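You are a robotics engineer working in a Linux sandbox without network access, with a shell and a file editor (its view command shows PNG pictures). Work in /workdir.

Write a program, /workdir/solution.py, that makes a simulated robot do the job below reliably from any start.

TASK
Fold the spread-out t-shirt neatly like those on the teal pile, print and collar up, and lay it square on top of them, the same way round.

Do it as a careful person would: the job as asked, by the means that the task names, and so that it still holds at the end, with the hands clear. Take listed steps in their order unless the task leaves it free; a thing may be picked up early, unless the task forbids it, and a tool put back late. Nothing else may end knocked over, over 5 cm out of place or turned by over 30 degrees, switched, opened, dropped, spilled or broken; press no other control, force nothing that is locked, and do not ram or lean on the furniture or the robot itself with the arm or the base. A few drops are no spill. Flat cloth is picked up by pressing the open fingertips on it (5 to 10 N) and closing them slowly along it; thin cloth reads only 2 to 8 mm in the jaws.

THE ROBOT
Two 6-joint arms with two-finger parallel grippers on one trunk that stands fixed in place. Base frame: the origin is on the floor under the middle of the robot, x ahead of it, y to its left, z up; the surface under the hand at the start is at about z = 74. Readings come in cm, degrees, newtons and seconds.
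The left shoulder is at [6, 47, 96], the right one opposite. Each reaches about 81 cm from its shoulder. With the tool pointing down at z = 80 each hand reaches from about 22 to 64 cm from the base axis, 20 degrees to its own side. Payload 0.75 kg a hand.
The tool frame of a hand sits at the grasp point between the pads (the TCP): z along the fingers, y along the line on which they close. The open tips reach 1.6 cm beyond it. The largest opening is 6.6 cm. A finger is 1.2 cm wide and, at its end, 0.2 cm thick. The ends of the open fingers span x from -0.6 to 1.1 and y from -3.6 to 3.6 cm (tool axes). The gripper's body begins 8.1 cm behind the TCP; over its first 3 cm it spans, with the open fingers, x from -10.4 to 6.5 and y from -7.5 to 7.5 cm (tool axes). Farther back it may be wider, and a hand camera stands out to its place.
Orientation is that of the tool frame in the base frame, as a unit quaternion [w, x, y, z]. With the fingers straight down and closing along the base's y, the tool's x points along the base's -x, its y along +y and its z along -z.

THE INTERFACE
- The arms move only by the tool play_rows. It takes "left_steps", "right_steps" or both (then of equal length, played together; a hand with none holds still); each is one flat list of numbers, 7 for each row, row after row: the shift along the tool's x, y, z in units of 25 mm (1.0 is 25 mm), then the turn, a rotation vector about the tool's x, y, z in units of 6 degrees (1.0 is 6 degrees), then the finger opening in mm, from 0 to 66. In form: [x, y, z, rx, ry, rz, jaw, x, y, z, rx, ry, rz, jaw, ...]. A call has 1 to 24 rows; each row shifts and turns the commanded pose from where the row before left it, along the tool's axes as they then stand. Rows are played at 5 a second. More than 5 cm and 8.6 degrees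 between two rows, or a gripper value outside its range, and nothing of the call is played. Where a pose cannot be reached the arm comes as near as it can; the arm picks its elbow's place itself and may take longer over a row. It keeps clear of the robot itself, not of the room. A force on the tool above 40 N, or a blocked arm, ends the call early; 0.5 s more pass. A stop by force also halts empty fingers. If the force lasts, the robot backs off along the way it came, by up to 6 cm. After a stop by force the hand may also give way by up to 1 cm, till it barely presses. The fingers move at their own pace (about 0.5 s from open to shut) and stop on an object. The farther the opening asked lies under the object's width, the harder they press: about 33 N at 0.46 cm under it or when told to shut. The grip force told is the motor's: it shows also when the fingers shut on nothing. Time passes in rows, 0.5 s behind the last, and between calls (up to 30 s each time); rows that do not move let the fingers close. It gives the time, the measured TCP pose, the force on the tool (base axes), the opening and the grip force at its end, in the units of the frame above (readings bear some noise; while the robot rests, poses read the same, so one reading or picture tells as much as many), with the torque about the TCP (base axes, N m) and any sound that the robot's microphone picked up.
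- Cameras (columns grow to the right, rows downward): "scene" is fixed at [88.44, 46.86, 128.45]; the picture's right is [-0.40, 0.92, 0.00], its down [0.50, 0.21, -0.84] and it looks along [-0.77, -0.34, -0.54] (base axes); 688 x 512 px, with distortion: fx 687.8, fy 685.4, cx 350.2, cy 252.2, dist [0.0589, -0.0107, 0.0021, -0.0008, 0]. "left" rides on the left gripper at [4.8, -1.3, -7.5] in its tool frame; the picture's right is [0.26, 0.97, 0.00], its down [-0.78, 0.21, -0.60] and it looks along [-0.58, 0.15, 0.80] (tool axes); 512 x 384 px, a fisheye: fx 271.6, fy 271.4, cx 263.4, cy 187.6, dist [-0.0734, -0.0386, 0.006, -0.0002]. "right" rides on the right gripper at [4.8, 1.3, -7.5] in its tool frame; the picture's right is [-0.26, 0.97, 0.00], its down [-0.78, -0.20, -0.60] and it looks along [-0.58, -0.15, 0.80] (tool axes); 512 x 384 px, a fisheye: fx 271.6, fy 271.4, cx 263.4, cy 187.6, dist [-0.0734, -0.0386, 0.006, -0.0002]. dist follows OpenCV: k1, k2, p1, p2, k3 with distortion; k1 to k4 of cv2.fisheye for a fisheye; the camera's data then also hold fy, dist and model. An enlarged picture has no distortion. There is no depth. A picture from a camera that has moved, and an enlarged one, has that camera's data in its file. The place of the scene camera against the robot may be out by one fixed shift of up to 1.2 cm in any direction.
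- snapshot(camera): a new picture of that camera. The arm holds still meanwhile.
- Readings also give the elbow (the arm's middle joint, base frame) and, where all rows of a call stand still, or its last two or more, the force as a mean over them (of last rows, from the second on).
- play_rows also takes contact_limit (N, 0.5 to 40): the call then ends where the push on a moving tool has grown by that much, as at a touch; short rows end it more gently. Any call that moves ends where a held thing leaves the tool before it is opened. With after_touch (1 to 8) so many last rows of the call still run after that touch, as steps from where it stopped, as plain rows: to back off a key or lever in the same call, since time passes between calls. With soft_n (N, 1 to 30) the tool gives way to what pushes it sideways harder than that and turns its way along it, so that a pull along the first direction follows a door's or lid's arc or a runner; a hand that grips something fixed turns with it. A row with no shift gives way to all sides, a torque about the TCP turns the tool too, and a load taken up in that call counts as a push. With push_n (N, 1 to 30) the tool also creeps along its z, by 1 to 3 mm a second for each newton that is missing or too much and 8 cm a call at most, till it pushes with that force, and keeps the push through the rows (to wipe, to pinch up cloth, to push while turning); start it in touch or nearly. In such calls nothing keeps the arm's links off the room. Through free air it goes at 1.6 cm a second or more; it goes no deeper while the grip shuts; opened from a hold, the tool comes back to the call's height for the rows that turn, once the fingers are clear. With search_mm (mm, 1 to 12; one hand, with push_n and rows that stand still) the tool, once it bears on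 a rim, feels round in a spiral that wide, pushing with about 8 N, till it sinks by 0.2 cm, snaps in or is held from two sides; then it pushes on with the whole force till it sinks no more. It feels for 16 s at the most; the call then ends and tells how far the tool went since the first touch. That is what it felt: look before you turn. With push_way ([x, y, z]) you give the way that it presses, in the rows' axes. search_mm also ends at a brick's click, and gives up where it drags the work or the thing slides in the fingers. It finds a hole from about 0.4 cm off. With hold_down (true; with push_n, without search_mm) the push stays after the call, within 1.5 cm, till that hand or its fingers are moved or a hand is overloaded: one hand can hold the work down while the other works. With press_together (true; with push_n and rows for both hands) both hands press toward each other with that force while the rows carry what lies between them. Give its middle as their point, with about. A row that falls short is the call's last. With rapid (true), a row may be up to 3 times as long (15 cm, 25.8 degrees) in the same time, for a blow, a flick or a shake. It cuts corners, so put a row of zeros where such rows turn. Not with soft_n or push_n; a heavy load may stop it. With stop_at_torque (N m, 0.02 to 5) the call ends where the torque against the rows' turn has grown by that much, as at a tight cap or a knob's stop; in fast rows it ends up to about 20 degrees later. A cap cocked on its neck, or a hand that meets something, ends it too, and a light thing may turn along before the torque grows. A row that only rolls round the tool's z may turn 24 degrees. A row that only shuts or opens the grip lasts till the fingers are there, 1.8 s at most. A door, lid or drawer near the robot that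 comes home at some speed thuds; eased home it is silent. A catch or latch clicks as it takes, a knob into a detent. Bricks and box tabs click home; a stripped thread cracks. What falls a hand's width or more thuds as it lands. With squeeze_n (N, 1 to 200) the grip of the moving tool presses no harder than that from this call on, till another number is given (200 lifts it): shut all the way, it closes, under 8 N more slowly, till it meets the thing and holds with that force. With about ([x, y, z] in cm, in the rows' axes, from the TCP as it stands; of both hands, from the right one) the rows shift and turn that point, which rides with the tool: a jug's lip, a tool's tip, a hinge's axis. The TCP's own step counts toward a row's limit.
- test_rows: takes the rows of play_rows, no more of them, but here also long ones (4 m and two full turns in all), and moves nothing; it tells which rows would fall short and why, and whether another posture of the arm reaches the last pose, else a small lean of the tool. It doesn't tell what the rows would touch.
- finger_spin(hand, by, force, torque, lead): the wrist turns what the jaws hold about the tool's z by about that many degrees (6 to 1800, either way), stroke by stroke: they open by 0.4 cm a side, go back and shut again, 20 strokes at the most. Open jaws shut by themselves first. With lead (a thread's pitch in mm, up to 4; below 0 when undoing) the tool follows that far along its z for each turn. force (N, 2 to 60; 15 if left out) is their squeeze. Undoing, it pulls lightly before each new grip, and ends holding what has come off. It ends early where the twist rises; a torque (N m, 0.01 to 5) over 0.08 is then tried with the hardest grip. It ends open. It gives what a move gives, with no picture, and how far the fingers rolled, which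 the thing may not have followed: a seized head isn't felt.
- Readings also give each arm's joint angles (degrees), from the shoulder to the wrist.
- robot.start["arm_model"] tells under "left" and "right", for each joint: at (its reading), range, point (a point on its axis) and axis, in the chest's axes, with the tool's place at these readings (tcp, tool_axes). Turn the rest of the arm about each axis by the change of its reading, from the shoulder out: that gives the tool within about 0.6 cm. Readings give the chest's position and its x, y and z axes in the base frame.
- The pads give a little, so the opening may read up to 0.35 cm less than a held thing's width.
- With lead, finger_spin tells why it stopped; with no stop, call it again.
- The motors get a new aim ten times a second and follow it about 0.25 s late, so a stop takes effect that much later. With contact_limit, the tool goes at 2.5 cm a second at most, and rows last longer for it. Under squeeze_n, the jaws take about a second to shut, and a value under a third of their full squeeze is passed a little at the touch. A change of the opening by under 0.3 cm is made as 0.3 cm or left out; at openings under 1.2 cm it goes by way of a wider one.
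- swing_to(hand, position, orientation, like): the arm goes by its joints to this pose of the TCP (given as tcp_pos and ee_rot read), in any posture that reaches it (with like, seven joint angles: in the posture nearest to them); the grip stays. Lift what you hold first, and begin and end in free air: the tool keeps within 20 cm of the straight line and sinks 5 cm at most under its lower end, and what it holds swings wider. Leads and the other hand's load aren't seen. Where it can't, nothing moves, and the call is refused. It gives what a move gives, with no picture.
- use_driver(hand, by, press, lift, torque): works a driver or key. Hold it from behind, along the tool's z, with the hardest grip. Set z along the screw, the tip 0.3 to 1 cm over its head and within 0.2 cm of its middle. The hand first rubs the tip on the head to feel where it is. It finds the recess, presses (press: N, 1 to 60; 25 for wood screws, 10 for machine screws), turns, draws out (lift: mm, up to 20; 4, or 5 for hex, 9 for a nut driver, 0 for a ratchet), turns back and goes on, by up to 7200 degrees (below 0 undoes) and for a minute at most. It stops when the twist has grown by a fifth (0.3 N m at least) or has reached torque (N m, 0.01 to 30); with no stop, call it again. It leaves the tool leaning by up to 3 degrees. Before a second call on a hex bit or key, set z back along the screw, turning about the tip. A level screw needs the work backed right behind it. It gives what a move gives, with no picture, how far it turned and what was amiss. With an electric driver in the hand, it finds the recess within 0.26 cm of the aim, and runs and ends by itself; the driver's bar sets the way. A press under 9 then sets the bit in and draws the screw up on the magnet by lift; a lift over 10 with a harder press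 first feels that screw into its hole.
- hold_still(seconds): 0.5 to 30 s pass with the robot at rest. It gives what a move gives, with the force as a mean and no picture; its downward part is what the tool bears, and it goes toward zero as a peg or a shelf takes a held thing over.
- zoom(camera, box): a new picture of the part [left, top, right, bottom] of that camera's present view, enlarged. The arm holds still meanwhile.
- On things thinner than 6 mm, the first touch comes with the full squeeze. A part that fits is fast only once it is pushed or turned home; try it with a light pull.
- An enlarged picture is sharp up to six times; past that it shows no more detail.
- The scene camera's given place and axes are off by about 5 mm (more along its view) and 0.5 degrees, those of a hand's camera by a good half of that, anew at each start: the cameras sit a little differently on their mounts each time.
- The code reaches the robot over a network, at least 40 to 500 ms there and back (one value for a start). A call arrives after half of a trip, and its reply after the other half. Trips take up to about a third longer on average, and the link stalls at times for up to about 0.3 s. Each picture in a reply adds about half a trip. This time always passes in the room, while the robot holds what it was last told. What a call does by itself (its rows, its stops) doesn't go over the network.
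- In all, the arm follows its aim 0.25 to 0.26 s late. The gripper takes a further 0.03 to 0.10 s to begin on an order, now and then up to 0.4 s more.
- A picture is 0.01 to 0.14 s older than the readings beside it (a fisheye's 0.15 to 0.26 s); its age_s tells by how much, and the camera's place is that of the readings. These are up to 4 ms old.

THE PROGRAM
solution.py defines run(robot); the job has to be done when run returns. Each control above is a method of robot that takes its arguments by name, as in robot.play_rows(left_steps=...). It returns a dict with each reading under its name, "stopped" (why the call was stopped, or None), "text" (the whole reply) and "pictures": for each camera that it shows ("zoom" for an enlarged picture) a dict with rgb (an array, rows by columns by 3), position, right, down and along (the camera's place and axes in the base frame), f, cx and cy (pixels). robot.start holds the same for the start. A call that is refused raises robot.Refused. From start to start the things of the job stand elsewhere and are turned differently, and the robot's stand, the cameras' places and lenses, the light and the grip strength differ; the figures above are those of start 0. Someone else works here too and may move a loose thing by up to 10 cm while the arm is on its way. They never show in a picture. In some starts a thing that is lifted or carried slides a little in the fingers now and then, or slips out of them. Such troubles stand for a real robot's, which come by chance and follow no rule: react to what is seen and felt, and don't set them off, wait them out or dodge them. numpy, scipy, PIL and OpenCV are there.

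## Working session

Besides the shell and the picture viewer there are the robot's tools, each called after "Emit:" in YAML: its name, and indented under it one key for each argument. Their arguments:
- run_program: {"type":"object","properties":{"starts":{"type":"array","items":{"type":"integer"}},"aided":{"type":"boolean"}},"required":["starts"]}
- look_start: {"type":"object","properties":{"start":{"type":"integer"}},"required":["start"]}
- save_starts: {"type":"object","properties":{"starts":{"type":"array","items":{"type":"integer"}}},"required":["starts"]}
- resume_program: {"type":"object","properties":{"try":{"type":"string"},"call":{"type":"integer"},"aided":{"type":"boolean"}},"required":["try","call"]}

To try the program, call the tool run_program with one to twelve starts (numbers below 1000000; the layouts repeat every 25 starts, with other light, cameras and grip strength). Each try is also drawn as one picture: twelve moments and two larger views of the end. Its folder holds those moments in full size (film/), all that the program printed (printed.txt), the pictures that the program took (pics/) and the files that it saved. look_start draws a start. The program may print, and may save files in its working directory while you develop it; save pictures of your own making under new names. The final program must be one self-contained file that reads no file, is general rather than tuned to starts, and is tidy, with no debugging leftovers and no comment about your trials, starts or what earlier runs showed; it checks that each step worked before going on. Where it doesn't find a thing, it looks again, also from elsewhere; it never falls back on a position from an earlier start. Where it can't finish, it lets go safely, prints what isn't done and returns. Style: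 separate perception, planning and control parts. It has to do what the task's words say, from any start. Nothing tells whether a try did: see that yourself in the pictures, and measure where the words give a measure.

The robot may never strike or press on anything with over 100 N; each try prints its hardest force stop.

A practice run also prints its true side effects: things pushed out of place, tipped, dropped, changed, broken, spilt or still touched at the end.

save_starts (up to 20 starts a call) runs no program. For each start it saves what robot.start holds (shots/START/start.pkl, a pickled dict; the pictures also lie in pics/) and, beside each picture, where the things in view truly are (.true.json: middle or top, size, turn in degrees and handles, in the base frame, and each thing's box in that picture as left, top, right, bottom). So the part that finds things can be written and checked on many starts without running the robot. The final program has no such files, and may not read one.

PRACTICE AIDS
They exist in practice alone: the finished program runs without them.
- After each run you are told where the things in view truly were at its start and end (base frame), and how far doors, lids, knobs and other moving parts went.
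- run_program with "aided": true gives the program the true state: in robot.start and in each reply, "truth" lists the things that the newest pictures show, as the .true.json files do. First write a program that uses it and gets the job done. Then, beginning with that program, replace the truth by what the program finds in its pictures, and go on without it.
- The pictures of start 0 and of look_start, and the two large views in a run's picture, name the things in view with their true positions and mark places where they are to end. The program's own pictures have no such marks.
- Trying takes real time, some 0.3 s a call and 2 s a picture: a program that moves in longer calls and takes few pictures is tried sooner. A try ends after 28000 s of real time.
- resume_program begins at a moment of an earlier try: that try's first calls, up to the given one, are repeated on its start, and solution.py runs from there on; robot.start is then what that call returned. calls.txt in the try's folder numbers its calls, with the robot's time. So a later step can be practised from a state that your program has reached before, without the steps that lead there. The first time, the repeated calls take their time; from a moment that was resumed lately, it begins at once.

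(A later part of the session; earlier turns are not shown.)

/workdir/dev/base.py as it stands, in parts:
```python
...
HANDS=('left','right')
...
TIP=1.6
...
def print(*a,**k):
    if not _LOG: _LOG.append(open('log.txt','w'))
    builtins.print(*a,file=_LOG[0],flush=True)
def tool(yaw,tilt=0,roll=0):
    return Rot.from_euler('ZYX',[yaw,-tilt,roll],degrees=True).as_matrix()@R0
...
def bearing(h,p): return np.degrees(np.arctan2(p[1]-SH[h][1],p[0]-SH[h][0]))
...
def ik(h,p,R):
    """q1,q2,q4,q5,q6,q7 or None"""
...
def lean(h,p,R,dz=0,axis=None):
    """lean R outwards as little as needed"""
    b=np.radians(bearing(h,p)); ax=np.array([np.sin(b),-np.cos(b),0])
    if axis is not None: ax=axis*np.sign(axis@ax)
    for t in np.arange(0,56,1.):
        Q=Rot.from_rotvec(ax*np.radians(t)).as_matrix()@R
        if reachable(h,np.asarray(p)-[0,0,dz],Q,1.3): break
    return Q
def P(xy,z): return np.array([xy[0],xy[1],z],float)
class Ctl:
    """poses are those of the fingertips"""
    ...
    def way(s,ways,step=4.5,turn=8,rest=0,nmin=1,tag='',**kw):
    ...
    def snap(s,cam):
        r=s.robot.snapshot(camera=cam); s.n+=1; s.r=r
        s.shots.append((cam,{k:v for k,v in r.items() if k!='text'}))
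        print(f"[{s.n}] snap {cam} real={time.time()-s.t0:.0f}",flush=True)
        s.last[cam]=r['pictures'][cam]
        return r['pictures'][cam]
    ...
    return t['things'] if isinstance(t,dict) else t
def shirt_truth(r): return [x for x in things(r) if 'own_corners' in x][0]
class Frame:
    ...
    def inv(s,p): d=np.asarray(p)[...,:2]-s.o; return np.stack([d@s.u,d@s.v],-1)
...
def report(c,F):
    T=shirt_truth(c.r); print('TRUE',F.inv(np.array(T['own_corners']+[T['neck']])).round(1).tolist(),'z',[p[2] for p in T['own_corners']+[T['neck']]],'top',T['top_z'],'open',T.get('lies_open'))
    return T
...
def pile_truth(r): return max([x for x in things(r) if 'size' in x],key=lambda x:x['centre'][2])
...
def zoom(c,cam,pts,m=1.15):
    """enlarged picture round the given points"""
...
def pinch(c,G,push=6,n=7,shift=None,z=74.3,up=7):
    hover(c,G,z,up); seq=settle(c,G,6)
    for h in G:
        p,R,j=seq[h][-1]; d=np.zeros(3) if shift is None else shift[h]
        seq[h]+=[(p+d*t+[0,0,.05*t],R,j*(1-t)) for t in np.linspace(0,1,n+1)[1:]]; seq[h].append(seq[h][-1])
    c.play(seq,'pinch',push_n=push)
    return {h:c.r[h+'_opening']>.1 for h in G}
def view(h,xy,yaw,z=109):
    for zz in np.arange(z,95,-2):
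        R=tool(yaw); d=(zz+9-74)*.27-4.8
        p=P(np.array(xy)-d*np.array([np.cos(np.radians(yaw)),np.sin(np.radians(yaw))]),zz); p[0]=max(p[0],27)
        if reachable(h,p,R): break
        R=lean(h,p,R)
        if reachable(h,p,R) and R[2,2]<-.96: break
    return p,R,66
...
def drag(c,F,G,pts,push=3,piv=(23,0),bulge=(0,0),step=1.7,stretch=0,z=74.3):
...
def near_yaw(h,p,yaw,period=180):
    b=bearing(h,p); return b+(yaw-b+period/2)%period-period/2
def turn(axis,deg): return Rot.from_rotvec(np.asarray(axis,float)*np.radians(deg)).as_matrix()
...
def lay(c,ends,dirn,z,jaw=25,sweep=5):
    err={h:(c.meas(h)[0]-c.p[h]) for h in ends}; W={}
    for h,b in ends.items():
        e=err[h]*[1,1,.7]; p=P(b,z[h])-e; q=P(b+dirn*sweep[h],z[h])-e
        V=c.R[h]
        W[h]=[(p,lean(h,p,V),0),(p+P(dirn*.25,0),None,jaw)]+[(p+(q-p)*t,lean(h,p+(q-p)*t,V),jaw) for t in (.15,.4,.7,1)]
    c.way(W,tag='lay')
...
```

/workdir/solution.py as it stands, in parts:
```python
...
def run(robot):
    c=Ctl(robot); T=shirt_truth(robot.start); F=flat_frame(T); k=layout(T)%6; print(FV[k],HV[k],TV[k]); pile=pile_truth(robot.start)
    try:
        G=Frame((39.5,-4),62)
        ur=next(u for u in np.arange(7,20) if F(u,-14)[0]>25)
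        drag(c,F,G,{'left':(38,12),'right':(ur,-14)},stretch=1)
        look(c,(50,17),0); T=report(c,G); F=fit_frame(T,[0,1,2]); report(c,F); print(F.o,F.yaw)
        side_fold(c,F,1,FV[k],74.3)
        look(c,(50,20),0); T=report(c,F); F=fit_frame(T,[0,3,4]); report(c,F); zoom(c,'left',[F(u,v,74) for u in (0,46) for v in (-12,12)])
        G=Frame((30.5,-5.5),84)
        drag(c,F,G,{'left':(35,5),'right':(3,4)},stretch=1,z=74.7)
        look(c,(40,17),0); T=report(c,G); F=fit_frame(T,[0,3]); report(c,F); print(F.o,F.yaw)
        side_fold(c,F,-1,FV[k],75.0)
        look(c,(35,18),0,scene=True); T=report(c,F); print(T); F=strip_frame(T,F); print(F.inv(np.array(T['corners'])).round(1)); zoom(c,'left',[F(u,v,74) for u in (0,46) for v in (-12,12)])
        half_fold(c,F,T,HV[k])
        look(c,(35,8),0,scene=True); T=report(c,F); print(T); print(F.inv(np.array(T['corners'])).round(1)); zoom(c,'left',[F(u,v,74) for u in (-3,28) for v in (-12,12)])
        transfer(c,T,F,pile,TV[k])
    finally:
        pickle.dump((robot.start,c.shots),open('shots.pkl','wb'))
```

View /workdir/pics/s.png

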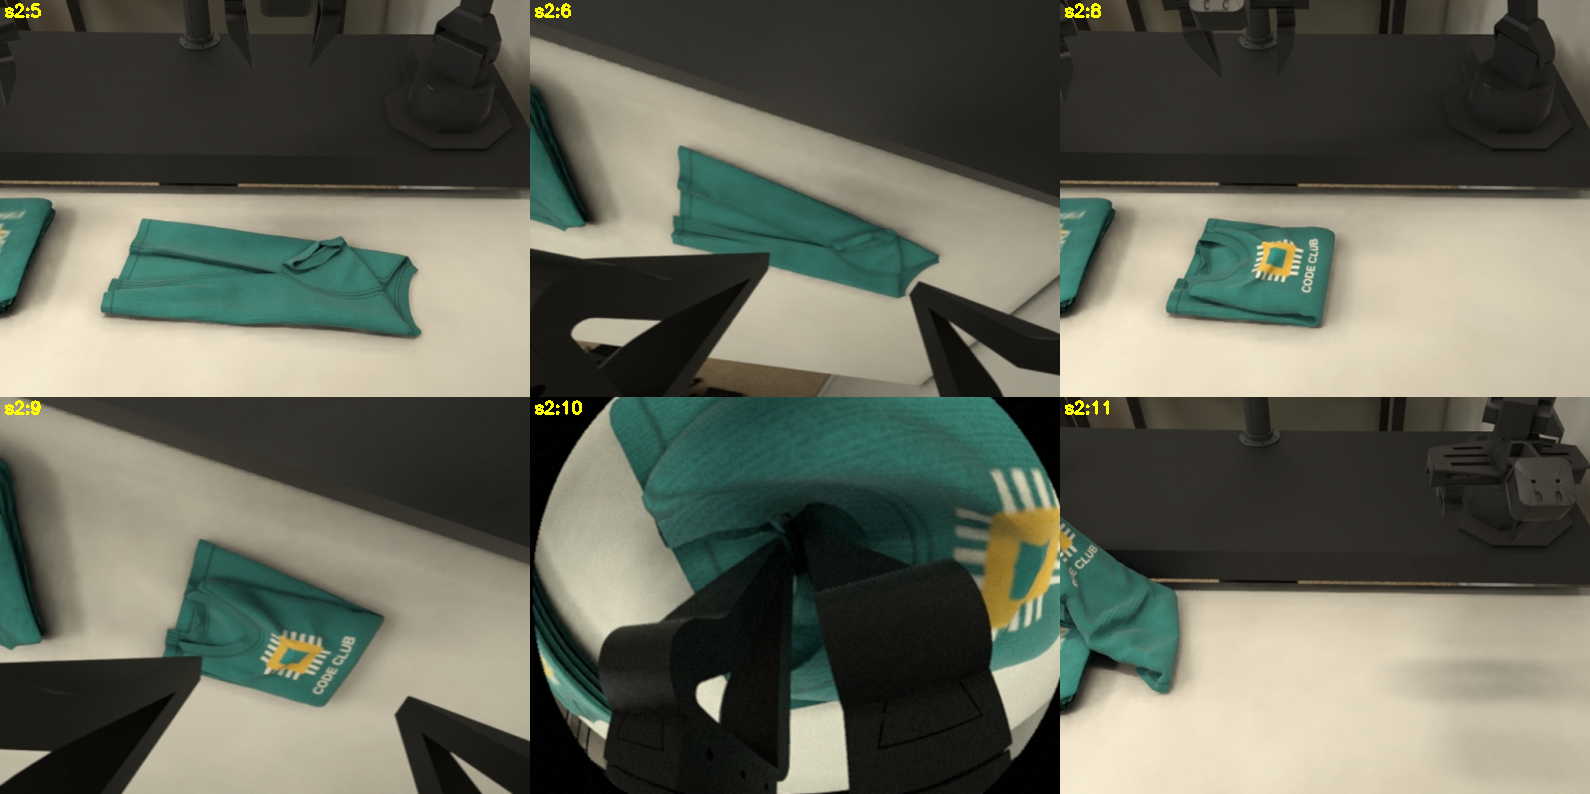

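```bash
cd /workdir; cat > dev/e8.py <<'E'
import re
def rows(c,h,poses):
    p0,R0_=c.p[h],c.R[h]; out=[]
    for p,R in poses:
        d=R0_.T@((p-TIP*R[:,2])-(p0-TIP*R0_[:,2])); w=np.degrees(Rot.from_matrix(R0_.T@R).as_rotvec())
        out+=list(d/2.5)+list(w/6)+[c.j[h]]; p0,R0_=p,R
    return [float(v) for v in out]
def run(robot):
    c=Ctl(robot)
    c.way({'left':[((38,25,90),tool(-30),40)],'right':[((32,-25,90),tool(30),40)]})
    for phi in (0,90):
        e=P(Frame((0,0),phi).u,0); ax=np.cross([0,0,1],e)
        for yl,yr in ((0,0),(-180,0),(0,180),(-180,180),(-150,30),(-210,-30),(-135,-45),(-225,45),(-90,90),(-90,-90),(-45,45),(45,-45)):
            for ln in (0,12):
                Rl=turn(ax,ln)@tool(yl+phi); Rr=turn(ax,-ln)@tool(yr+phi)
                cen=P((36,3),77) if phi==0 else P((35,0),77)
                if ik('left',cen+e*9,Rl) is None: continue
                ds=[28,26,24,22,20,19,18,17,16,15,14,13,12,11,10]
                def mid(h,R,y0,y1):
                    y1=near_yaw(h,cen,y1,360); return [(c.p[h],tool((y0+y1)/2)),(c.p[h],tool(y1))]
                L=mid('left',Rl,-30,yl+phi)+[(cen+e*d/2,Rl) for d in ds]; Rr_=mid('right',Rr,30,yr+phi)+[(cen+e*max(-d/2,-9 if phi==0 else -99),Rr) for d in ds]
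                if phi==0: L=L[:2]+[(r[0]+e*d,Rl) for r,d in zip(Rr_[2:],ds)]; ds=ds[3:]; L=L[:2]+L[5:]; Rr_=Rr_[:2]+Rr_[5:]
                try: r=robot.test_rows(left_steps=rows(c,'left',L),right_steps=rows(c,'right',Rr_))
                except robot.Refused as ex: print(phi,yl,yr,ln,'refused',ex); continue
                t=r['text'].replace('\n',' | ')
                t=re.sub(r'rows? (\d+)',lambda m:'d=%s'%([0,0]+ds)[int(m.group(1))-1],t)
                print(phi,yl,yr,ln,t[:420])
E
cat dev/base.py dev/e8.py > solution.py
```

```text
(no output)
```

Emit:
run_program:
  starts: [1]
  aided: true

```text
start 1: the program ran to its end; ended at 8 s after 37 calls; force stops 0; side effects: none; picture: runs/012_start1/film.png
truly, at the start (base frame, cm): spread teal t-shirt middle [44.8, 14.3, 74.2], its own corners (two of the hem, then the upper outer ends) [[22.1, -2.9, 74.2], [21.2, 30.4, 74.2], [55.6, 39.8, 74.3], [57.0, -10.6, 74.3]], the middle of its top edge [65.1, 14.8, 74.2], 100% lying open; folded teal t-shirt middle [33.1, -27.5, 77.1], turned -89.0 degrees; folded teal t-shirt middle [33.0, -28.3, 75.0], turned -91.0 degrees
truly, at the end (base frame, cm): spread teal t-shirt middle [44.8, 14.3, 74.2], its own corners (two of the hem, then the upper outer ends) [[22.1, -2.9, 74.2], [21.2, 30.4, 74.2], [55.6, 39.8, 74.3], [57.0, -10.6, 74.3]], the middle of its top edge [65.1, 14.8, 74.2], 100% lying open; folded teal t-shirt middle [33.1, -27.5, 77.1], turned -89.0 degrees; folded teal t-shirt middle [33.0, -28.3, 75.0], turned -91.0 degrees
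```

```bash
cd /workdir; tail -n +4 runs/012_start1/log.txt | sed 's/hand would fall short//g; s/no clear posture reaches the last pose from here//g; s/degrees//g; s/the arm would meet//g' | cut -c1-260
```

```text
0 0 0 0 left : d=22, 12 (d=22: joint 2 at its end (1 is at the shoulder); short by 1.6 cm and 0.0 ; another posture of the arm reaches the last pose)
0 -180 0 0 left : d=22, 12 (d=22: joint 2 at its end (1 is at the shoulder); short by 1.6 cm and 0.0 ; another posture of the arm reaches the last pose)
0 0 180 0 left : d=22 (d=22: joint 2 at its end (1 is at the shoulder); short by 1.6 cm and 0.0 ; another posture of the arm reaches the last pose)
0 -180 180 0 left : d=22 (d=22: joint 2 at its end (1 is at the shoulder); short by 1.6 cm and 0.0 ; another posture of the arm reaches the last pose)
0 -150 30 0 left : d=22 (d=22: joint 2 at its end (1 is at the shoulder); short by 1.6 cm and 0.0 ; another posture of the arm reaches the last pose)
0 -210 -30 0 left : d=22 (d=22: joint 2 at its end (1 is at the shoulder); short by 1.6 cm and 0.0 ; another posture of the arm reaches the last pose)
0 -135 -45 0 left : d=22 (d=22: joint 2 at its end (1 is at the shoulder); short by 1.6 cm and 0.0 ; another posture of the arm reaches the last pose)
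0 -225 45 0 left : d=0, 3, 4, 5 (d=0: joint 6 at its end (1 is at the shoulder); short by 0.1 cm and 15.0 ; another posture of the arm reaches the last pose)
0 -90 90 0 left : d=22 (d=22: joint 2 at its end (1 is at the shoulder); short by 1.7 cm and 0.0 ; another posture of the arm reaches the last pose)
0 -90 -90 0 left : d=22 (d=22: joint 2 at its end (1 is at the shoulder); short by 1.6 cm and 0.0 ; another posture of the arm reaches the last pose)
0 -45 45 0 left : d=22 (d=22: joint 2 at its end (1 is at the shoulder); short by 1.7 cm and 0.0 ; another posture of the arm reaches the last pose)
0 45 -45 0 left : d=22 (d=22: joint 2 at its end (1 is at the shoulder); short by 1.8 cm and 0.0 ; another posture of the arm reaches the last pose)
90 0 0 0 every row is in reach
90 0 0 12 every row is in reach
90 -180 0 0 every row is in reach
90 -180 0 12 every row is in reach
90 0 180 0 every row is in reach
90 0 180 12 every row is in reach
90 -180 180 0 left : d=12 (d=12:  the other arm; short by 0.5 cm and 0.0 ; another posture of the arm reaches the last pose)
90 -180 180 12 every row is in reach
90 -150 30 0 right : d=11 (d=11:  the other arm; short by 0.5 cm and 0.0 ; another posture of the arm reaches the last pose)
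90 -150 30 12 every row is in reach
90 -210 -30 0 left : d=12 (d=12:  the other arm; short by 0.4 cm and 0.0 ; another posture of the arm reaches the last pose)
90 -210 -30 12 every row is in reach
90 -135 -45 0 every row is in reach
90 -135 -45 12 every row is in reach
90 -225 45 0 every row is in reach
90 -225 45 12 every row is in reach
90 -90 90 0 every row is in reach
90 -90 90 12 every row is in reach
90 -90 -90 0 every row is in reach
90 -90 -90 12 every row is in reach
90 -45 45 0 every row is in reach
90 -45 45 12 every row is in reach
90 45 -45 0 left : d=0, 3 (d=0: joint 6 at its end (1 is at the shoulder); short by 0.1 cm and 15.0 ; another posture of the arm reaches the last pose)
90 45 -45 12 left : d=0, 3, 4, 5, 6, 7, 8, 9, 10, 11, 12, 13, 14, 15, 16, 17 (d=0: joint 6 at its end (1 is at the shoulder); short by 0.1 cm and 15.0 ; another posture of the arm reaches the last pose)
```

```bash
cd /workdir; sed -n '22,24p;30,32p' runs/011_start2/calls.txt; sed -n '23p' runs/011_start5/calls.txt; sed -n '23p' runs/011_start0/calls.txt
cat >> dev/base.py <<'E'
def yaw_to(c,ways,n=None):
    """ways: hand->(p,yaw,R,jaw): roll the wrist the permitted way round"""
    W={}
    for h,(p,yaw,R,j) in ways.items():
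        y0=near_yaw(h,c.p[h],np.degrees(np.arctan2(-c.R[h][0,1],c.R[h][1,1])),360); y1=near_yaw(h,p,yaw,360); p=np.array(p,float)
        W[h]=[(c.p[h]*(1-t)+p*t,lean(h,c.p[h]*(1-t)+p*t,tool(y0+(y1-y0)*t)),j) for t in (.33,.66)]+[(p,R,j)]
    c.way(W,tag='yaw')
def apart(h,p,yaw,ln,dz=1.):
    R=tool(yaw); ax=R[:,1]; b=np.radians(bearing(h,p)); out=np.array([np.sin(b),-np.cos(b),0]); ax=ax*np.sign(ax@out)
    return lean(h,p,turn(ax,ln)@R,dz)
def pair_path(c,frames,half,yaws,ln,tag,step=3):
    """frames: list of (Frame,u,z); hands at v=+-half (right at +v)"""
    W={h:[] for h in HANDS}
    for F,u,z in frames:
        for h,sg in (('left',-1),('right',1)):
            p=F(u,sg*half,z); W[h].append((p,apart(h,p,F.yaw+yaws[h],ln),0))
    c.way(W,step=step,tag=tag)
def blend(F,G,t): return Frame(F.o*(1-t)+G.o*t,F.yaw*(1-t)+G.yaw*t)
def pair_transfer(c,F,half,yaws,pile,L=20.5,op=55,ins=1.2,flip=False):
    """F: origin at the middle of the spine, u pointing out of the package"""
    G0={}
    for h,sg in (('left',-1),('right',1)):
        p=F(-ins,sg*half,74); G0[h]=(p[:2],apart(h,p,F.yaw+yaws[h],12),op)
    yaw_to(c,{h:(P(g[0],88),F.yaw+yaws[h],g[1],op) for h,g in G0.items()})
    pinch(c,G0,6,z=75.5,shift={h:P(-F.u*.3*op/20,0) for h in HANDS}); c.snap('scene')
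    top=pile['foot_top_z'][1]; Q=Frame(pile['centre'],pile['yaw']+270); G=Frame(Q(11.45,0),Q.yaw)
    fr=[(F,-ins-10*t*t,76+(L+7)*t) for t in np.linspace(0,1,7)[1:]]
    A=Frame(F(-ins-10,0),F.yaw); B=Frame(G(-23.5,-2),G.yaw)
    fr+=[(blend(A,B,t),0,top+L+4.5) for t in np.linspace(0,1,7)[1:]]
    pair_path(c,fr,half+.3,yaws,12,'lift'); c.snap('scene'); report(c,Q)
    fr=[]
    for t in np.linspace(0,1,13):
        fr.append((Frame(G(0,-2*(1-t)),G.yaw),-23.5+22*(.5*t+.5*np.sin(t*np.pi/2)),top+3+(L-3)*(.5*(1-t)+.5*np.cos(t*np.pi/2))))
    pair_path(c,fr,half+.3,yaws,12,'down',step=2); report(c,Q)
    lay(c,{h:G(-1.5,sg*(half+.3)) for h,sg in (('left',-1),('right',1))},G.u,{h:top+2.5 for h in HANDS},45,{h:.5 for h in HANDS})
    c.way({h:[(c.p[h]+[1,0,8],None,None)] for h in HANDS})
    yaw_to(c,{'left':((33,25,100),0,tool(0),66),'right':(Q(3,0,104),0,tool(0),66)})
    c.snap('right'); zoom(c,'right',[Q(u,v,78) for u in (-14,14) for v in (-12,12)]); c.snap('scene')
    T=report(c,Q); print(T); print(Q.inv(np.array(T['corners'])).round(1))
def pair_look(c,xy):
    c.way({h:[(c.p[h]+[0,0,7],lean(h,c.p[h]+[0,0,7],c.R[h]),None)] for h in HANDS})
    p,R,j=view('left',xy,0,104); yaw_to(c,{'left':(p,0,R,66),'right':((29,-24,100),0,tool(0),66)})
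    c.snap('left'); zoom(c,'left',[P(xy,75)+[a,b,0] for a in (-14,14) for b in (-14,14)]); c.snap('scene')
def box_frame(T,F):
    """frame of the package with the direction nearest to F's"""
    cs=np.array(T['corners'])[:,:2]; o=np.argsort(F.inv(cs)[:,0]); a=cs[o[:2]].mean(0); b=cs[o[2:]].mean(0)
    y=np.degrees(np.arctan2(*(b-a)[::-1])); y=F.yaw+(y-F.yaw+180)%360-180
    return Frame(a,y),np.linalg.norm(b-a)
E
cat > dev/e10.py <<'E'
def expA(c):
    T=shirt_truth(c.r); F,L=box_frame(T,Frame((0,0),84)); h='left'; print(L)
    pinch(c,{h:(F(L-1.2,0),tool(F.yaw-90),55)},6,z=75.5,shift={h:P(-F.u*.8,0)}); c.snap('scene')
    R=c.R[h]
    c.way({h:[(F(L-1.2-10*t*t,0,76+26*t),R,0) for t in np.linspace(0,1,7)[1:]]},step=3,tag='lift'); c.snap('scene')
    c.way({h:[(F(3,0,99),R,0)]+[(F(3+22*(.5*t+.5*np.sin(t*np.pi/2)),0,77+18*(.5*(1-t)+.5*np.cos(t*np.pi/2))),R,0) for t in np.linspace(0,1,13)]},step=3,tag='down')
    lay(c,{h:F(25,0)},F.u,{h:76.8},45,{h:2})
    pair_look(c,F(14,0)); T=report(c,F); print(F.inv(np.array(T['corners'])).round(1))
def expB(c,pile):
    T=shirt_truth(c.r); F,L=box_frame(T,Frame((0,0),84))
    G=Frame((69,0),180)
    drag(c,F,G,{'left':(37,-3),'right':(10,5)},bulge=(5,6),stretch=1,z=75.2)
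    pair_look(c,(46,0)); T=report(c,G); F,L=box_frame(T,G); print(F.o,F.yaw,L)
    yaws={'left':-110,'right':-250}; half=6.9; G0={}
    for h,sg in (('left',-1),('right',1)):
        p=F(L-1.6,sg*half,74); G0[h]=(p[:2],apart(h,p,F.yaw+yaws[h],10),40)
    yaw_to(c,{h:(P(g[0],88),F.yaw+yaws[h],g[1],40) for h,g in G0.items()})
    pinch(c,G0,6,z=74.5,shift={h:P(-F.u*.6,0) for h in HANDS}); c.snap('scene')
    pair_path(c,[(F,L-2.2-1*np.sin(t*np.pi),75+20*t) for t in np.linspace(0,1,8)[1:]],half+.3,yaws,10,'raise'); c.snap('scene'); T=report(c,F)
    u0=F.inv(np.array(T['own_corners'][:2])).mean(0)[0]; print('hem',u0); a=L-2.2; m=u0+22; e=u0+3
    fr=[(F,a+(m-a)*t,95) for t in (.5,1)]+[(F,m+(e-m)*np.sin(t*np.pi/2),78.5+16.5*np.cos(t*np.pi/2)) for t in np.linspace(0,1,10)[1:]]
    pair_path(c,fr,half+.3,yaws,10,'over')
    lay(c,{h:F(e,sg*(half+.3)) for h,sg in (('left',-1),('right',1))},-F.u,{h:77.5 for h in HANDS},25,{h:5 for h in HANDS})
    pair_look(c,F(u0+11,0)); T=report(c,F); F,L=box_frame(T,F); print(F.o,F.yaw,L,F.inv(np.array(T['corners'])).round(1))
    pair_transfer(c,Frame(F(L,0),F.yaw),6.9,yaws,pile)
def expC(c,pile):
    T=shirt_truth(c.r); F,L=box_frame(T,Frame((0,0),84)); F0=F
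    F=Frame(F.o,F.yaw-180)
    yaws={'left':90-5,'right':90-35}; half=7.2; G0={}
    # right hand takes the near corner
    Fm=F
    for h,sg in (('left',1),('right',-1)):
        p=F(-1,sg*half,74); R=tool(F.yaw+yaws[h]); G0[h]=(p[:2],lean(h,p,R,.5),40)
    yaw_to(c,{h:(P(g[0],88),F.yaw+yaws[h],g[1],40) for h,g in G0.items()})
    pinch(c,G0,6,z=74.8,shift={h:P(-F.u*.6,0) for h in HANDS}); c.snap('scene')
    def path(fr,tag):
        W={h:[] for h in HANDS}
        for u,z in fr:
            for h,sg in (('left',1),('right',-1)):
                p=F(u,sg*(half+.3),z); W[h].append((p,lean(h,p,tool(F.yaw+yaws[h]),.5),0))
        c.way(W,step=3,tag=tag)
    path([(-1.6+5*t,75+24*t) for t in np.linspace(0,1,9)[1:]],'raise'); c.snap('scene'); T=report(c,F)
    u0=F.inv(np.array(T['neck']))[0]-1; print('collar',u0); a=3.4; m=u0+22.5; e=u0+4
    path([(a+(m-a)*t,99-4.5*t) for t in (.5,1)]+[(m+(e-m)*np.sin(t*np.pi/2),78.5+16*np.cos(t*np.pi/2)) for t in np.linspace(0,1,10)[1:]],'over')
    lay(c,{h:F(e,sg*(half+.3)) for h,sg in (('left',1),('right',-1))},-F.u,{h:77.8 for h in HANDS},25,{h:4 for h in HANDS})
    pair_look(c,F(u0+11,0)); T=report(c,F); F,L=box_frame(T,F); print(F.o,F.yaw,L,F.inv(np.array(T['corners'])).round(1))
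def run(robot):
    c=Ctl(robot); t=robot.start['time_s']; c.snap('left'); pile=pile_truth(c.r)
    try:
        if t>64: expA(c)
        elif pile['centre'][0]<35: expB(c,pile)
        else: expC(c,pile)
    finally:
        pickle.dump((robot.start,c.shots),open('shots.pkl','wb'))
E
cat dev/base.py dev/e10.py > solution.py; python3 -c "import solution"
```

```text
22 51.7 s snapshot
23 51.9 s zoom
24 54.7 s play_rows
30 66.8 s snapshot
31 67.0 s zoom
32 69.0 s play_rows
23 53.6 s zoom
23 56.2 s zoom
```

Emit:
resume_program:
  try: "011_start2"
  call: 31
  aided: true

```text
start 2: the program ran to its end; ended at 84 s after 13 calls; force stops 0; side effects: none; picture: runs/013_start2/film.png
truly, at the start (base frame, cm): spread teal t-shirt middle [49.1, 15.5, 74.2], its own corners (two of the hem, then the upper outer ends) [[29.5, -5.2, 74.2], [23.2, 27.5, 74.2], [55.7, 42.4, 74.3], [65.1, -7.1, 74.3]], the middle of its top edge [69.0, 19.3, 74.2], 100% lying open; folded teal t-shirt middle [33.1, -27.5, 77.1], turned -89.0 degrees; folded teal t-shirt middle [33.0, -28.3, 75.0], turned -91.0 degrees
truly, at the end (base frame, cm): spread teal t-shirt middle [34.2, 12.1, 75.6], its own corners (two of the hem, then the upper outer ends) [[33.8, -1.9, 74.6], [30.7, 0.7, 76.2], [39.3, 10.9, 76.1], [27.9, 15.2, 74.8]], the middle of its top edge [30.8, 2.9, 76.3], 24% lying open; folded teal t-shirt middle [33.1, -27.5, 77.1], turned -89.0 degrees; folded teal t-shirt middle [33.0, -28.3, 75.0], turned -91.0 degrees
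```

Emit:
resume_program:
  try: "011_start5"
  call: 23
  aided: true

```text
start 5: the program ran to its end; ended at 136 s after 37 calls; force stops 0; side effects: none; picture: runs/014_start5/film.png
truly, at the start (base frame, cm): spread teal t-shirt middle [44.2, 15.2, 74.2], its own corners (two of the hem, then the upper outer ends) [[20.1, 0.0, 74.2], [22.1, 33.2, 74.2], [57.2, 39.6, 74.3], [54.1, -10.7, 74.3]], the middle of its top edge [64.5, 13.9, 74.2], 100% lying open; folded teal t-shirt middle [33.1, -27.5, 77.1], turned -89.0 degrees; folded teal t-shirt middle [33.0, -28.3, 75.0], turned -91.0 degrees
truly, at the end (base frame, cm): spread teal t-shirt middle [29.9, -26.8, 79.4], its own corners (two of the hem, then the upper outer ends) [[40.7, -24.0, 79.0], [40.5, -32.8, 79.7], [34.2, -21.6, 80.1], [24.1, -18.0, 77.5]], the middle of its top edge [40.6, -27.2, 79.0], 26% lying open; folded teal t-shirt middle [33.1, -27.5, 77.1], turned -89.0 degrees; folded teal t-shirt middle [33.0, -28.3, 75.0], turned -91.0 degrees
```

Emit:
resume_program:
  try: "011_start0"
  call: 23
  aided: true

```text
start 0: the program ran to its end; ended at 88 s after 14 calls; force stops 0; side effects: none; picture: runs/015_start0/film.png
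truly, at the start (base frame, cm): spread teal t-shirt middle [47.7, 17.6, 74.2], its own corners (two of the hem, then the upper outer ends) [[27.3, -2.3, 74.2], [22.4, 30.6, 74.2], [55.3, 44.2, 74.3], [62.8, -5.7, 74.3]], the middle of its top edge [67.8, 20.6, 74.2], 100% lying open; folded teal t-shirt middle [38.1, -22.5, 77.1], turned -89.0 degrees; folded teal t-shirt middle [38.0, -23.3, 75.0], turned -91.0 degrees
truly, at the end (base frame, cm): spread teal t-shirt middle [32.4, 8.2, 75.4], its own corners (two of the hem, then the upper outer ends) [[39.5, 21.0, 74.8], [31.4, 22.7, 74.2], [37.1, 7.0, 75.8], [23.2, 7.6, 76.7]], the middle of its top edge [33.8, 17.7, 74.2], 25% lying open; folded teal t-shirt middle [38.1, -22.5, 77.1], turned -89.0 degrees; folded teal t-shirt middle [38.0, -23.3, 75.0], turned -91.0 degrees
```

```bash
cd /workdir; ls -lt runs | head -5
```

```text
total 236
drwxr-xr-x 4 agent agent 4096 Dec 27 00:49 015_start0
drwxr-xr-x 4 agent agent 4096 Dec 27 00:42 014_start5
drwxr-xr-x 4 agent agent 4096 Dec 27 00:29 013_start2
drwxr-xr-x 4 agent agent 4096 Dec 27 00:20 012_start1
```

```bash
cd /workdir; cat > dev/all.py <<'E'
import sys,pickle,cv2,numpy as np,glob
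# usage: all.py width cols rundir[:idx,idx] ...
w=int(sys.argv[1]); cols=int(sys.argv[2]); ims=[]
for a in sys.argv[3:]:
    d,_,ix=a.partition(':'); st,sh=pickle.load(open(f'/workdir/runs/{d}/shots.pkl','rb'))[:2]
    for i in ([int(v) for v in ix.split(',')] if ix else [i for i,(c,r) in enumerate(sh) if c in('scene','zoom')]):
        im=list(sh[i][1]['pictures'].values())[0]['rgb'][:,:,::-1]
        im=cv2.resize(im,(w,w*3//4),interpolation=cv2.INTER_AREA); cv2.putText(im,f'{d}:{i}',(4,16),0,.5,(0,255,255),2); ims.append(im)
while len(ims)%cols: ims.append(ims[0]*0)
cv2.imwrite('/workdir/pics/s.png',np.vstack([np.hstack(ims[i:i+cols]) for i in range(0,len(ims),cols)]))
E
python3 dev/all.py 400 4 013_start2 014_start5 015_start0; grep -vE "snap|^\{" runs/014_start5/log.txt | cut -c1-150 | sed 's/dR=\[[^]]*\]//'
```

```text
[2 t=57.7 real=6] hover 
    l p=[40.7 29.5 76.6] dp=[ 0.2 -0.6  0.7]  F=[0.9, -0.1, 1.7] op=0.0 g=21.9 q=[26, 26, 0, 111, 0, 42, -57]
    r p=[29.1  4.2 76.8] dp=[ 0.2 -0.1  0.9]  F=[0.9, 0.4, 0.9] op=0.0 g=23.5 q=[65, 54, 0, 55, 0, 69, 70]
[3 t=63.2 real=40] drag 
    l p=[33.2  8.8 74.7] dp=[ 0.5  0.  -1.2]  F=[-0.9, 3.8, 5.9] op=0.0 g=22.6 q=[54, 39, 0, 90, 0, 50, 59]
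    r p=[58.5 -3.2 74.8] dp=[-0.4  0.7 -1.1]  F=[-5.5, -3.5, 5.3] op=0.0 g=23.1 q=[39, 64, 0, 44, 0, 42, -44]
[4 t=64.8 real=53] drag 
    l p=[31.5  3.1 74.8] dp=[ 0.  -0.1  0. ]  F=[-1.4, 5.2, 4.7] op=0.0 g=22.3 q=[59, 45, 0, 77, 0, 56, 73]
    r p=[59.2 -4.6 74.6] dp=[-0.3  0.5 -0.1]  F=[-2.6, 1.6, 6.3] op=0.0 g=23.2 q=[38, 64, 0, 43, 0, 44, -55]
[5 t=65.9 real=61]  
    l p=[31.4  3.3 80. ] dp=[-0.2  0.2 -1.8]  F=[0.5, 0.0, -2.0] op=0.0 g=22.4 q=[59, 41, 0, 74, 0, 66, 73]
    r p=[59.5 -6.6 78.8] dp=[ 0.3 -2.  -2.8]  F=[-0.2, -0.6, -1.6] op=0.0 g=23.1 q=[37, 60, 0, 43, 0, 51, -55]
[6 t=69.5 real=65] yaw 
    l p=[ 40.1  -0.3 101.5] dp=[-0.2 -0.3 -2.5]  F=[0.8, -1.6, -0.7] op=6.6 g=0.1 q=[54, 42, 0, 30, 0, 94, 54]
    r p=[ 29.8 -24.5  99.9] dp=[ 0.8 -0.5 -0.1]  F=[3.4, 2.6, 0.6] op=6.6 g=0.1 q=[43, -4, 0, 103, 0, 81, 44]
TRUE [[0.3, 0.8], [0.5, 5.1], [33.3, -3.8], [32.9, 9.8], [43.4, 1.8]] z [75.8, 75.3, 75.7, 77.0, 74.2] top 77.0 open 0.47
[68.55 -2.95] 177.311108689146 43.69811208736597
[10 t=73.4 real=73] yaw 
    l p=[26.5  5.7 87. ] dp=[-0.3 -0.2 -1. ]  F=[2.6, -4.6, -1.0] op=4.0 g=0.1 q=[59, 23, 0, 92, 9, 60, 123]
    r p=[26.8 -8.8 87.8] dp=[ 0.7 -0.9 -0.2]  F=[-2.0, -3.0, 0.7] op=3.98 g=0.0 q=[57, 17, 0, 99, 8, 58, 127]
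[11 t=75.2 real=76] hover 
    l p=[26.4  5.6 75.3] dp=[-0.4 -0.3  0.1]  F=[0.0, 0.0, 1.4] op=4.0 g=0.1 q=[60, 35, 0, 98, 12, 41, 118]
    r p=[27.2 -8.4 75.4] dp=[ 1.1 -0.5  0.2]  F=[-0.5, 0.7, 2.2] op=3.98 g=0.1 q=[57, 31, 0, 104, 11, 38, 122]
[12 t=89.3 real=223] pinch 
    l p=[27.2  5.5 74.8] dp=[-0.6 -0.8 -0.5]  F=[-2.7, 2.5, 8.4] op=0.62 g=4.3 q=[59, 36, 0, 97, 12, 40, 117]
    r p=[26.7 -7.7 74.6] dp=[ 1.  -0.3 -0.6]  F=[-2.2, -2.3, 8.4] op=0.23 g=29.7 q=[58, 33, 0, 104, 11, 36, 124]
[14 t=92.0 real=250] raise 
    l p=[27.5  6.8 93.2] dp=[ 0.1  0.6 -1.8]  F=[-0.1, -0.4, -3.0] op=0.21 g=29.8 q=[57, 18, 0, 86, 8, 71, 122]
    r p=[26.5 -8.2 93.3] dp=[-0.2 -0.  -1.7]  F=[1.1, 1.7, -3.1] op=0.23 g=29.8 q=[58, 15, 0, 92, 8, 69, 127]
TRUE [[11.6, -1.6], [11.4, 2.8], [37.9, -5.7], [32.9, 5.0], [42.3, 0.8]] z [75.9, 75.3, 85.4, 83.3, 93.3] top 94.5 open 0.36
hem 11.534937687748132
[16 t=97.0 real=282] over 
    l p=[54.2  5.  77.8] dp=[-0.2  0.1 -0.7]  F=[1.1, -1.5, 1.7] op=0.21 g=29.8 q=[37, 65, 0, 32, 10, 70, 101]
    r p=[53.2 -9.4 77.6] dp=[-0.5  0.  -0.9]  F=[-4.3, -3.0, 1.4] op=0.23 g=29.9 q=[35, 66, 0, 29, 9, 82, 106]
[17 t=99.1 real=300] lay 
    l p=[58.9  5.1 75.5] dp=[-0.6  0.6 -2.5]  F=[6.3, -3.6, -1.7] op=2.5 g=0.2 q=[34, 68, 0, 34, 13, 55, 95]
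    r p=[58.8 -9.9 76.9] dp=[-0.4 -0.2 -1.2]  F=[-0.3, -0.1, 1.3] op=2.55 g=0.0 q=[31, 68, 0, 29, 11, 69, 100]
[18 t=100.2 real=309]  
    l p=[59.   5.  81.1] dp=[-0.5  0.5 -3.8]  F=[-0.2, -0.5, -1.7] op=2.5 g=0.0 q=[34, 65, 0, 29, 12, 64, 97]
    r p=[ 58.5 -10.1  81.7] dp=[-0.7 -0.3 -3.4]  F=[-0.2, -0.1, -2.0] op=2.55 g=0.1 q=[31, 62, 0, 31, 11, 73, 100]
[19 t=103.4 real=318] yaw 
    l p=[41.6 -1.6 96.9] dp=[ 0.2  0.3 -3.1]  F=[0.2, -0.6, -2.6] op=6.6 g=0.2 q=[53, 47, 0, 31, 0, 88, 54]
    r p=[ 29.6 -23.9  99.4] dp=[ 0.6  0.1 -0.6]  F=[2.8, 2.2, 0.1] op=6.58 g=0.1 q=[44, -3, 0, 104, 0, 80, 44]
TRUE [[11.5, -1.8], [11.4, 2.7], [19.9, -6.1], [27.8, -8.2], [11.2, 2.3]] z [75.3, 75.2, 75.9, 74.6, 75.3] top 78.0 open 0.26
[57.25 -2.5 ] 181.14863365586547 19.954009622128584 [[-0.1  8.3]
 [ 0.1 -8.3]
 [20.1 -8.3]
 [19.8  8.3]]
[23 t=107.6 real=326] yaw 
    l p=[38.5  4.5 85.8] dp=[ 0.1  0.4 -2.2]  F=[5.0, -6.1, -1.6] op=5.46 g=0.1 q=[48, 38, 0, 67, 10, 70, 116]
    r p=[ 38.3 -10.2  87.2] dp=[-0.3 -0.4 -0.8]  F=[-3.0, -2.9, 0.2] op=5.49 g=0.0 q=[43, 29, 0, 82, 12, 66, 107]
[24 t=109.3 real=331] hover 
    l p=[38.5  4.2 75.9] dp=[ 0.1  0.2 -0.3]  F=[1.2, -0.9, 1.2] op=5.46 g=0.1 q=[48, 46, 0, 74, 12, 55, 113]
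    r p=[38.6 -9.7 76. ] dp=[-0.   0.  -0.2]  F=[0.8, 0.3, 1.5] op=5.49 g=0.1 q=[44, 40, 0, 87, 14, 49, 103]
[25 t=112.8 real=383] pinch 
    l p=[39.   3.7 75.4] dp=[-0.  -0.1 -0.9]  F=[-2.4, 2.7, 7.2] op=0.86 g=11.2 q=[48, 47, 0, 72, 12, 54, 113]
    r p=[39.  -9.3 75. ] dp=[-0.4  0.5 -1.3]  F=[-3.5, -2.8, 8.6] op=0.86 g=8.0 q=[44, 42, 0, 85, 15, 49, 103]
[27 t=119.1 real=433] lift 
    l p=[ 45.6 -16.2 101.5] dp=[ 0.3  0.  -1.7]  F=[1.8, -2.5, 1.3] op=0.75 g=8.3 q=[54, 54, 0, 26, 17, 46, 115]
    r p=[ 45.8 -30.3 101.9] dp=[ 0.2  0.3 -1.3]  F=[4.9, 2.2, 0.1] op=0.83 g=6.3 q=[22, 15, 0, 74, 0, 92, 90]
[28 t=120.7 real=442] lift 
    l p=[ 45.2 -18.  101.3] dp=[ 0.2  0.1 -1.9]  F=[-4.3, 4.2, -0.9] op=0.75 g=7.9 q=[55, 55, 0, 25, 18, 41, 114]
    r p=[ 45.6 -31.9 101.9] dp=[ 0.4  0.5 -1.3]  F=[4.7, 3.9, 0.4] op=0.83 g=6.9 q=[26, 14, 0, 76, -11, 91, 94]
TRUE [[-12.6, -3.2], [-14.8, 5.4], [-14.3, -6.8], [-10.6, -10.9], [-14.4, -0.7]] z [82.4, 83.9, 89.7, 98.5, 83.7] top 103.6 open 0.1
[30 t=126.6 real=475] down 
    l p=[ 25.2 -19.9  84.3] dp=[ 0.   0.2 -0.6]  F=[0.9, -5.4, 1.0] op=0.75 g=7.6 q=[71, 61, 0, 32, 10, 57, 137]
    r p=[ 25.6 -34.5  84.6] dp=[ 0.1 -0.  -0.3]  F=[2.6, 4.6, -0.9] op=0.83 g=6.5 q=[21, -8, 0, 142, 16, 48, 78]
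[31 t=128.3 real=488] down 
    l p=[ 23.1 -20.1  80.5] dp=[ 0.1  0.3 -0.7]  F=[-2.1, 4.3, 2.1] op=0.75 g=7.9 q=[73, 65, 0, 32, 9, 55, 139]
    r p=[ 23.5 -34.8  81.1] dp=[ 0.2  0.  -0.1]  F=[1.4, 4.3, 0.5] op=0.83 g=6.9 q=[22, -5, 0, 149, 20, 37, 74]
TRUE [[-7.7, -3.4], [-7.4, 5.3], [-1.0, -5.8], [8.7, -9.8], [-7.5, -0.2]] z [79.0, 79.7, 80.2, 77.4, 79.0] top 82.9 open 0.26
[32 t=130.2 real=501] lay 
    l p=[ 23.2 -20.3  79.7] dp=[ 0.7  0.6 -1.5]  F=[3.4, -6.7, 2.1] op=4.45 g=0.0 q=[73, 65, 0, 32, 9, 54, 140]
    r p=[ 22.8 -35.1  80.5] dp=[ 0.3 -0.2 -0.3]  F=[2.9, 2.0, -2.2] op=4.52 g=0.1 q=[22, -5, 0, 150, 20, 36, 74]
[33 t=131.5 real=509]  
    l p=[ 23.2 -20.4  87.4] dp=[-0.2  0.4 -1.8]  F=[-1.3, 2.6, 0.6] op=4.47 g=0.1 q=[73, 67, 0, 13, 8, 71, 142]
    r p=[ 23.3 -35.2  88.1] dp=[-0.2 -0.3 -0.7]  F=[0.6, 0.5, -2.7] op=4.52 g=0.0 q=[21, -18, 0, 143, 14, 57, 82]
    >> left hand out of reach, approached as far as the arm can: row 2 (row 2: joint 2 at its end (1 is at the shoulder); short by 0.9 cm and 0.0 degr
[34 t=134.9 real=511] yaw 
    l p=[33.5 24.7 99.3] dp=[ 0.5 -0.3 -0.7]  F=[3.7, -1.7, 0.7] op=6.6 g=0.0 q=[38, 0, 0, 99, 0, 80, 39]
    r p=[ 30.1 -27.7 104.1] dp=[-0.  -0.2  0.1]  F=[-2.2, -1.6, -2.3] op=6.58 g=0.0 q=[38, -9, 0, 101, 0, 87, 39]
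TRUE [[-7.7, -3.4], [-7.3, 5.4], [-1.2, -5.9], [8.8, -9.7], [-7.5, -0.2]] z [79.0, 79.7, 80.1, 77.5, 79.0] top 82.9 open 0.26
[[-6.4 10.5]
 [-7.1 -9.3]
 [12.2 -8.2]
 [12.   7.9]]
```

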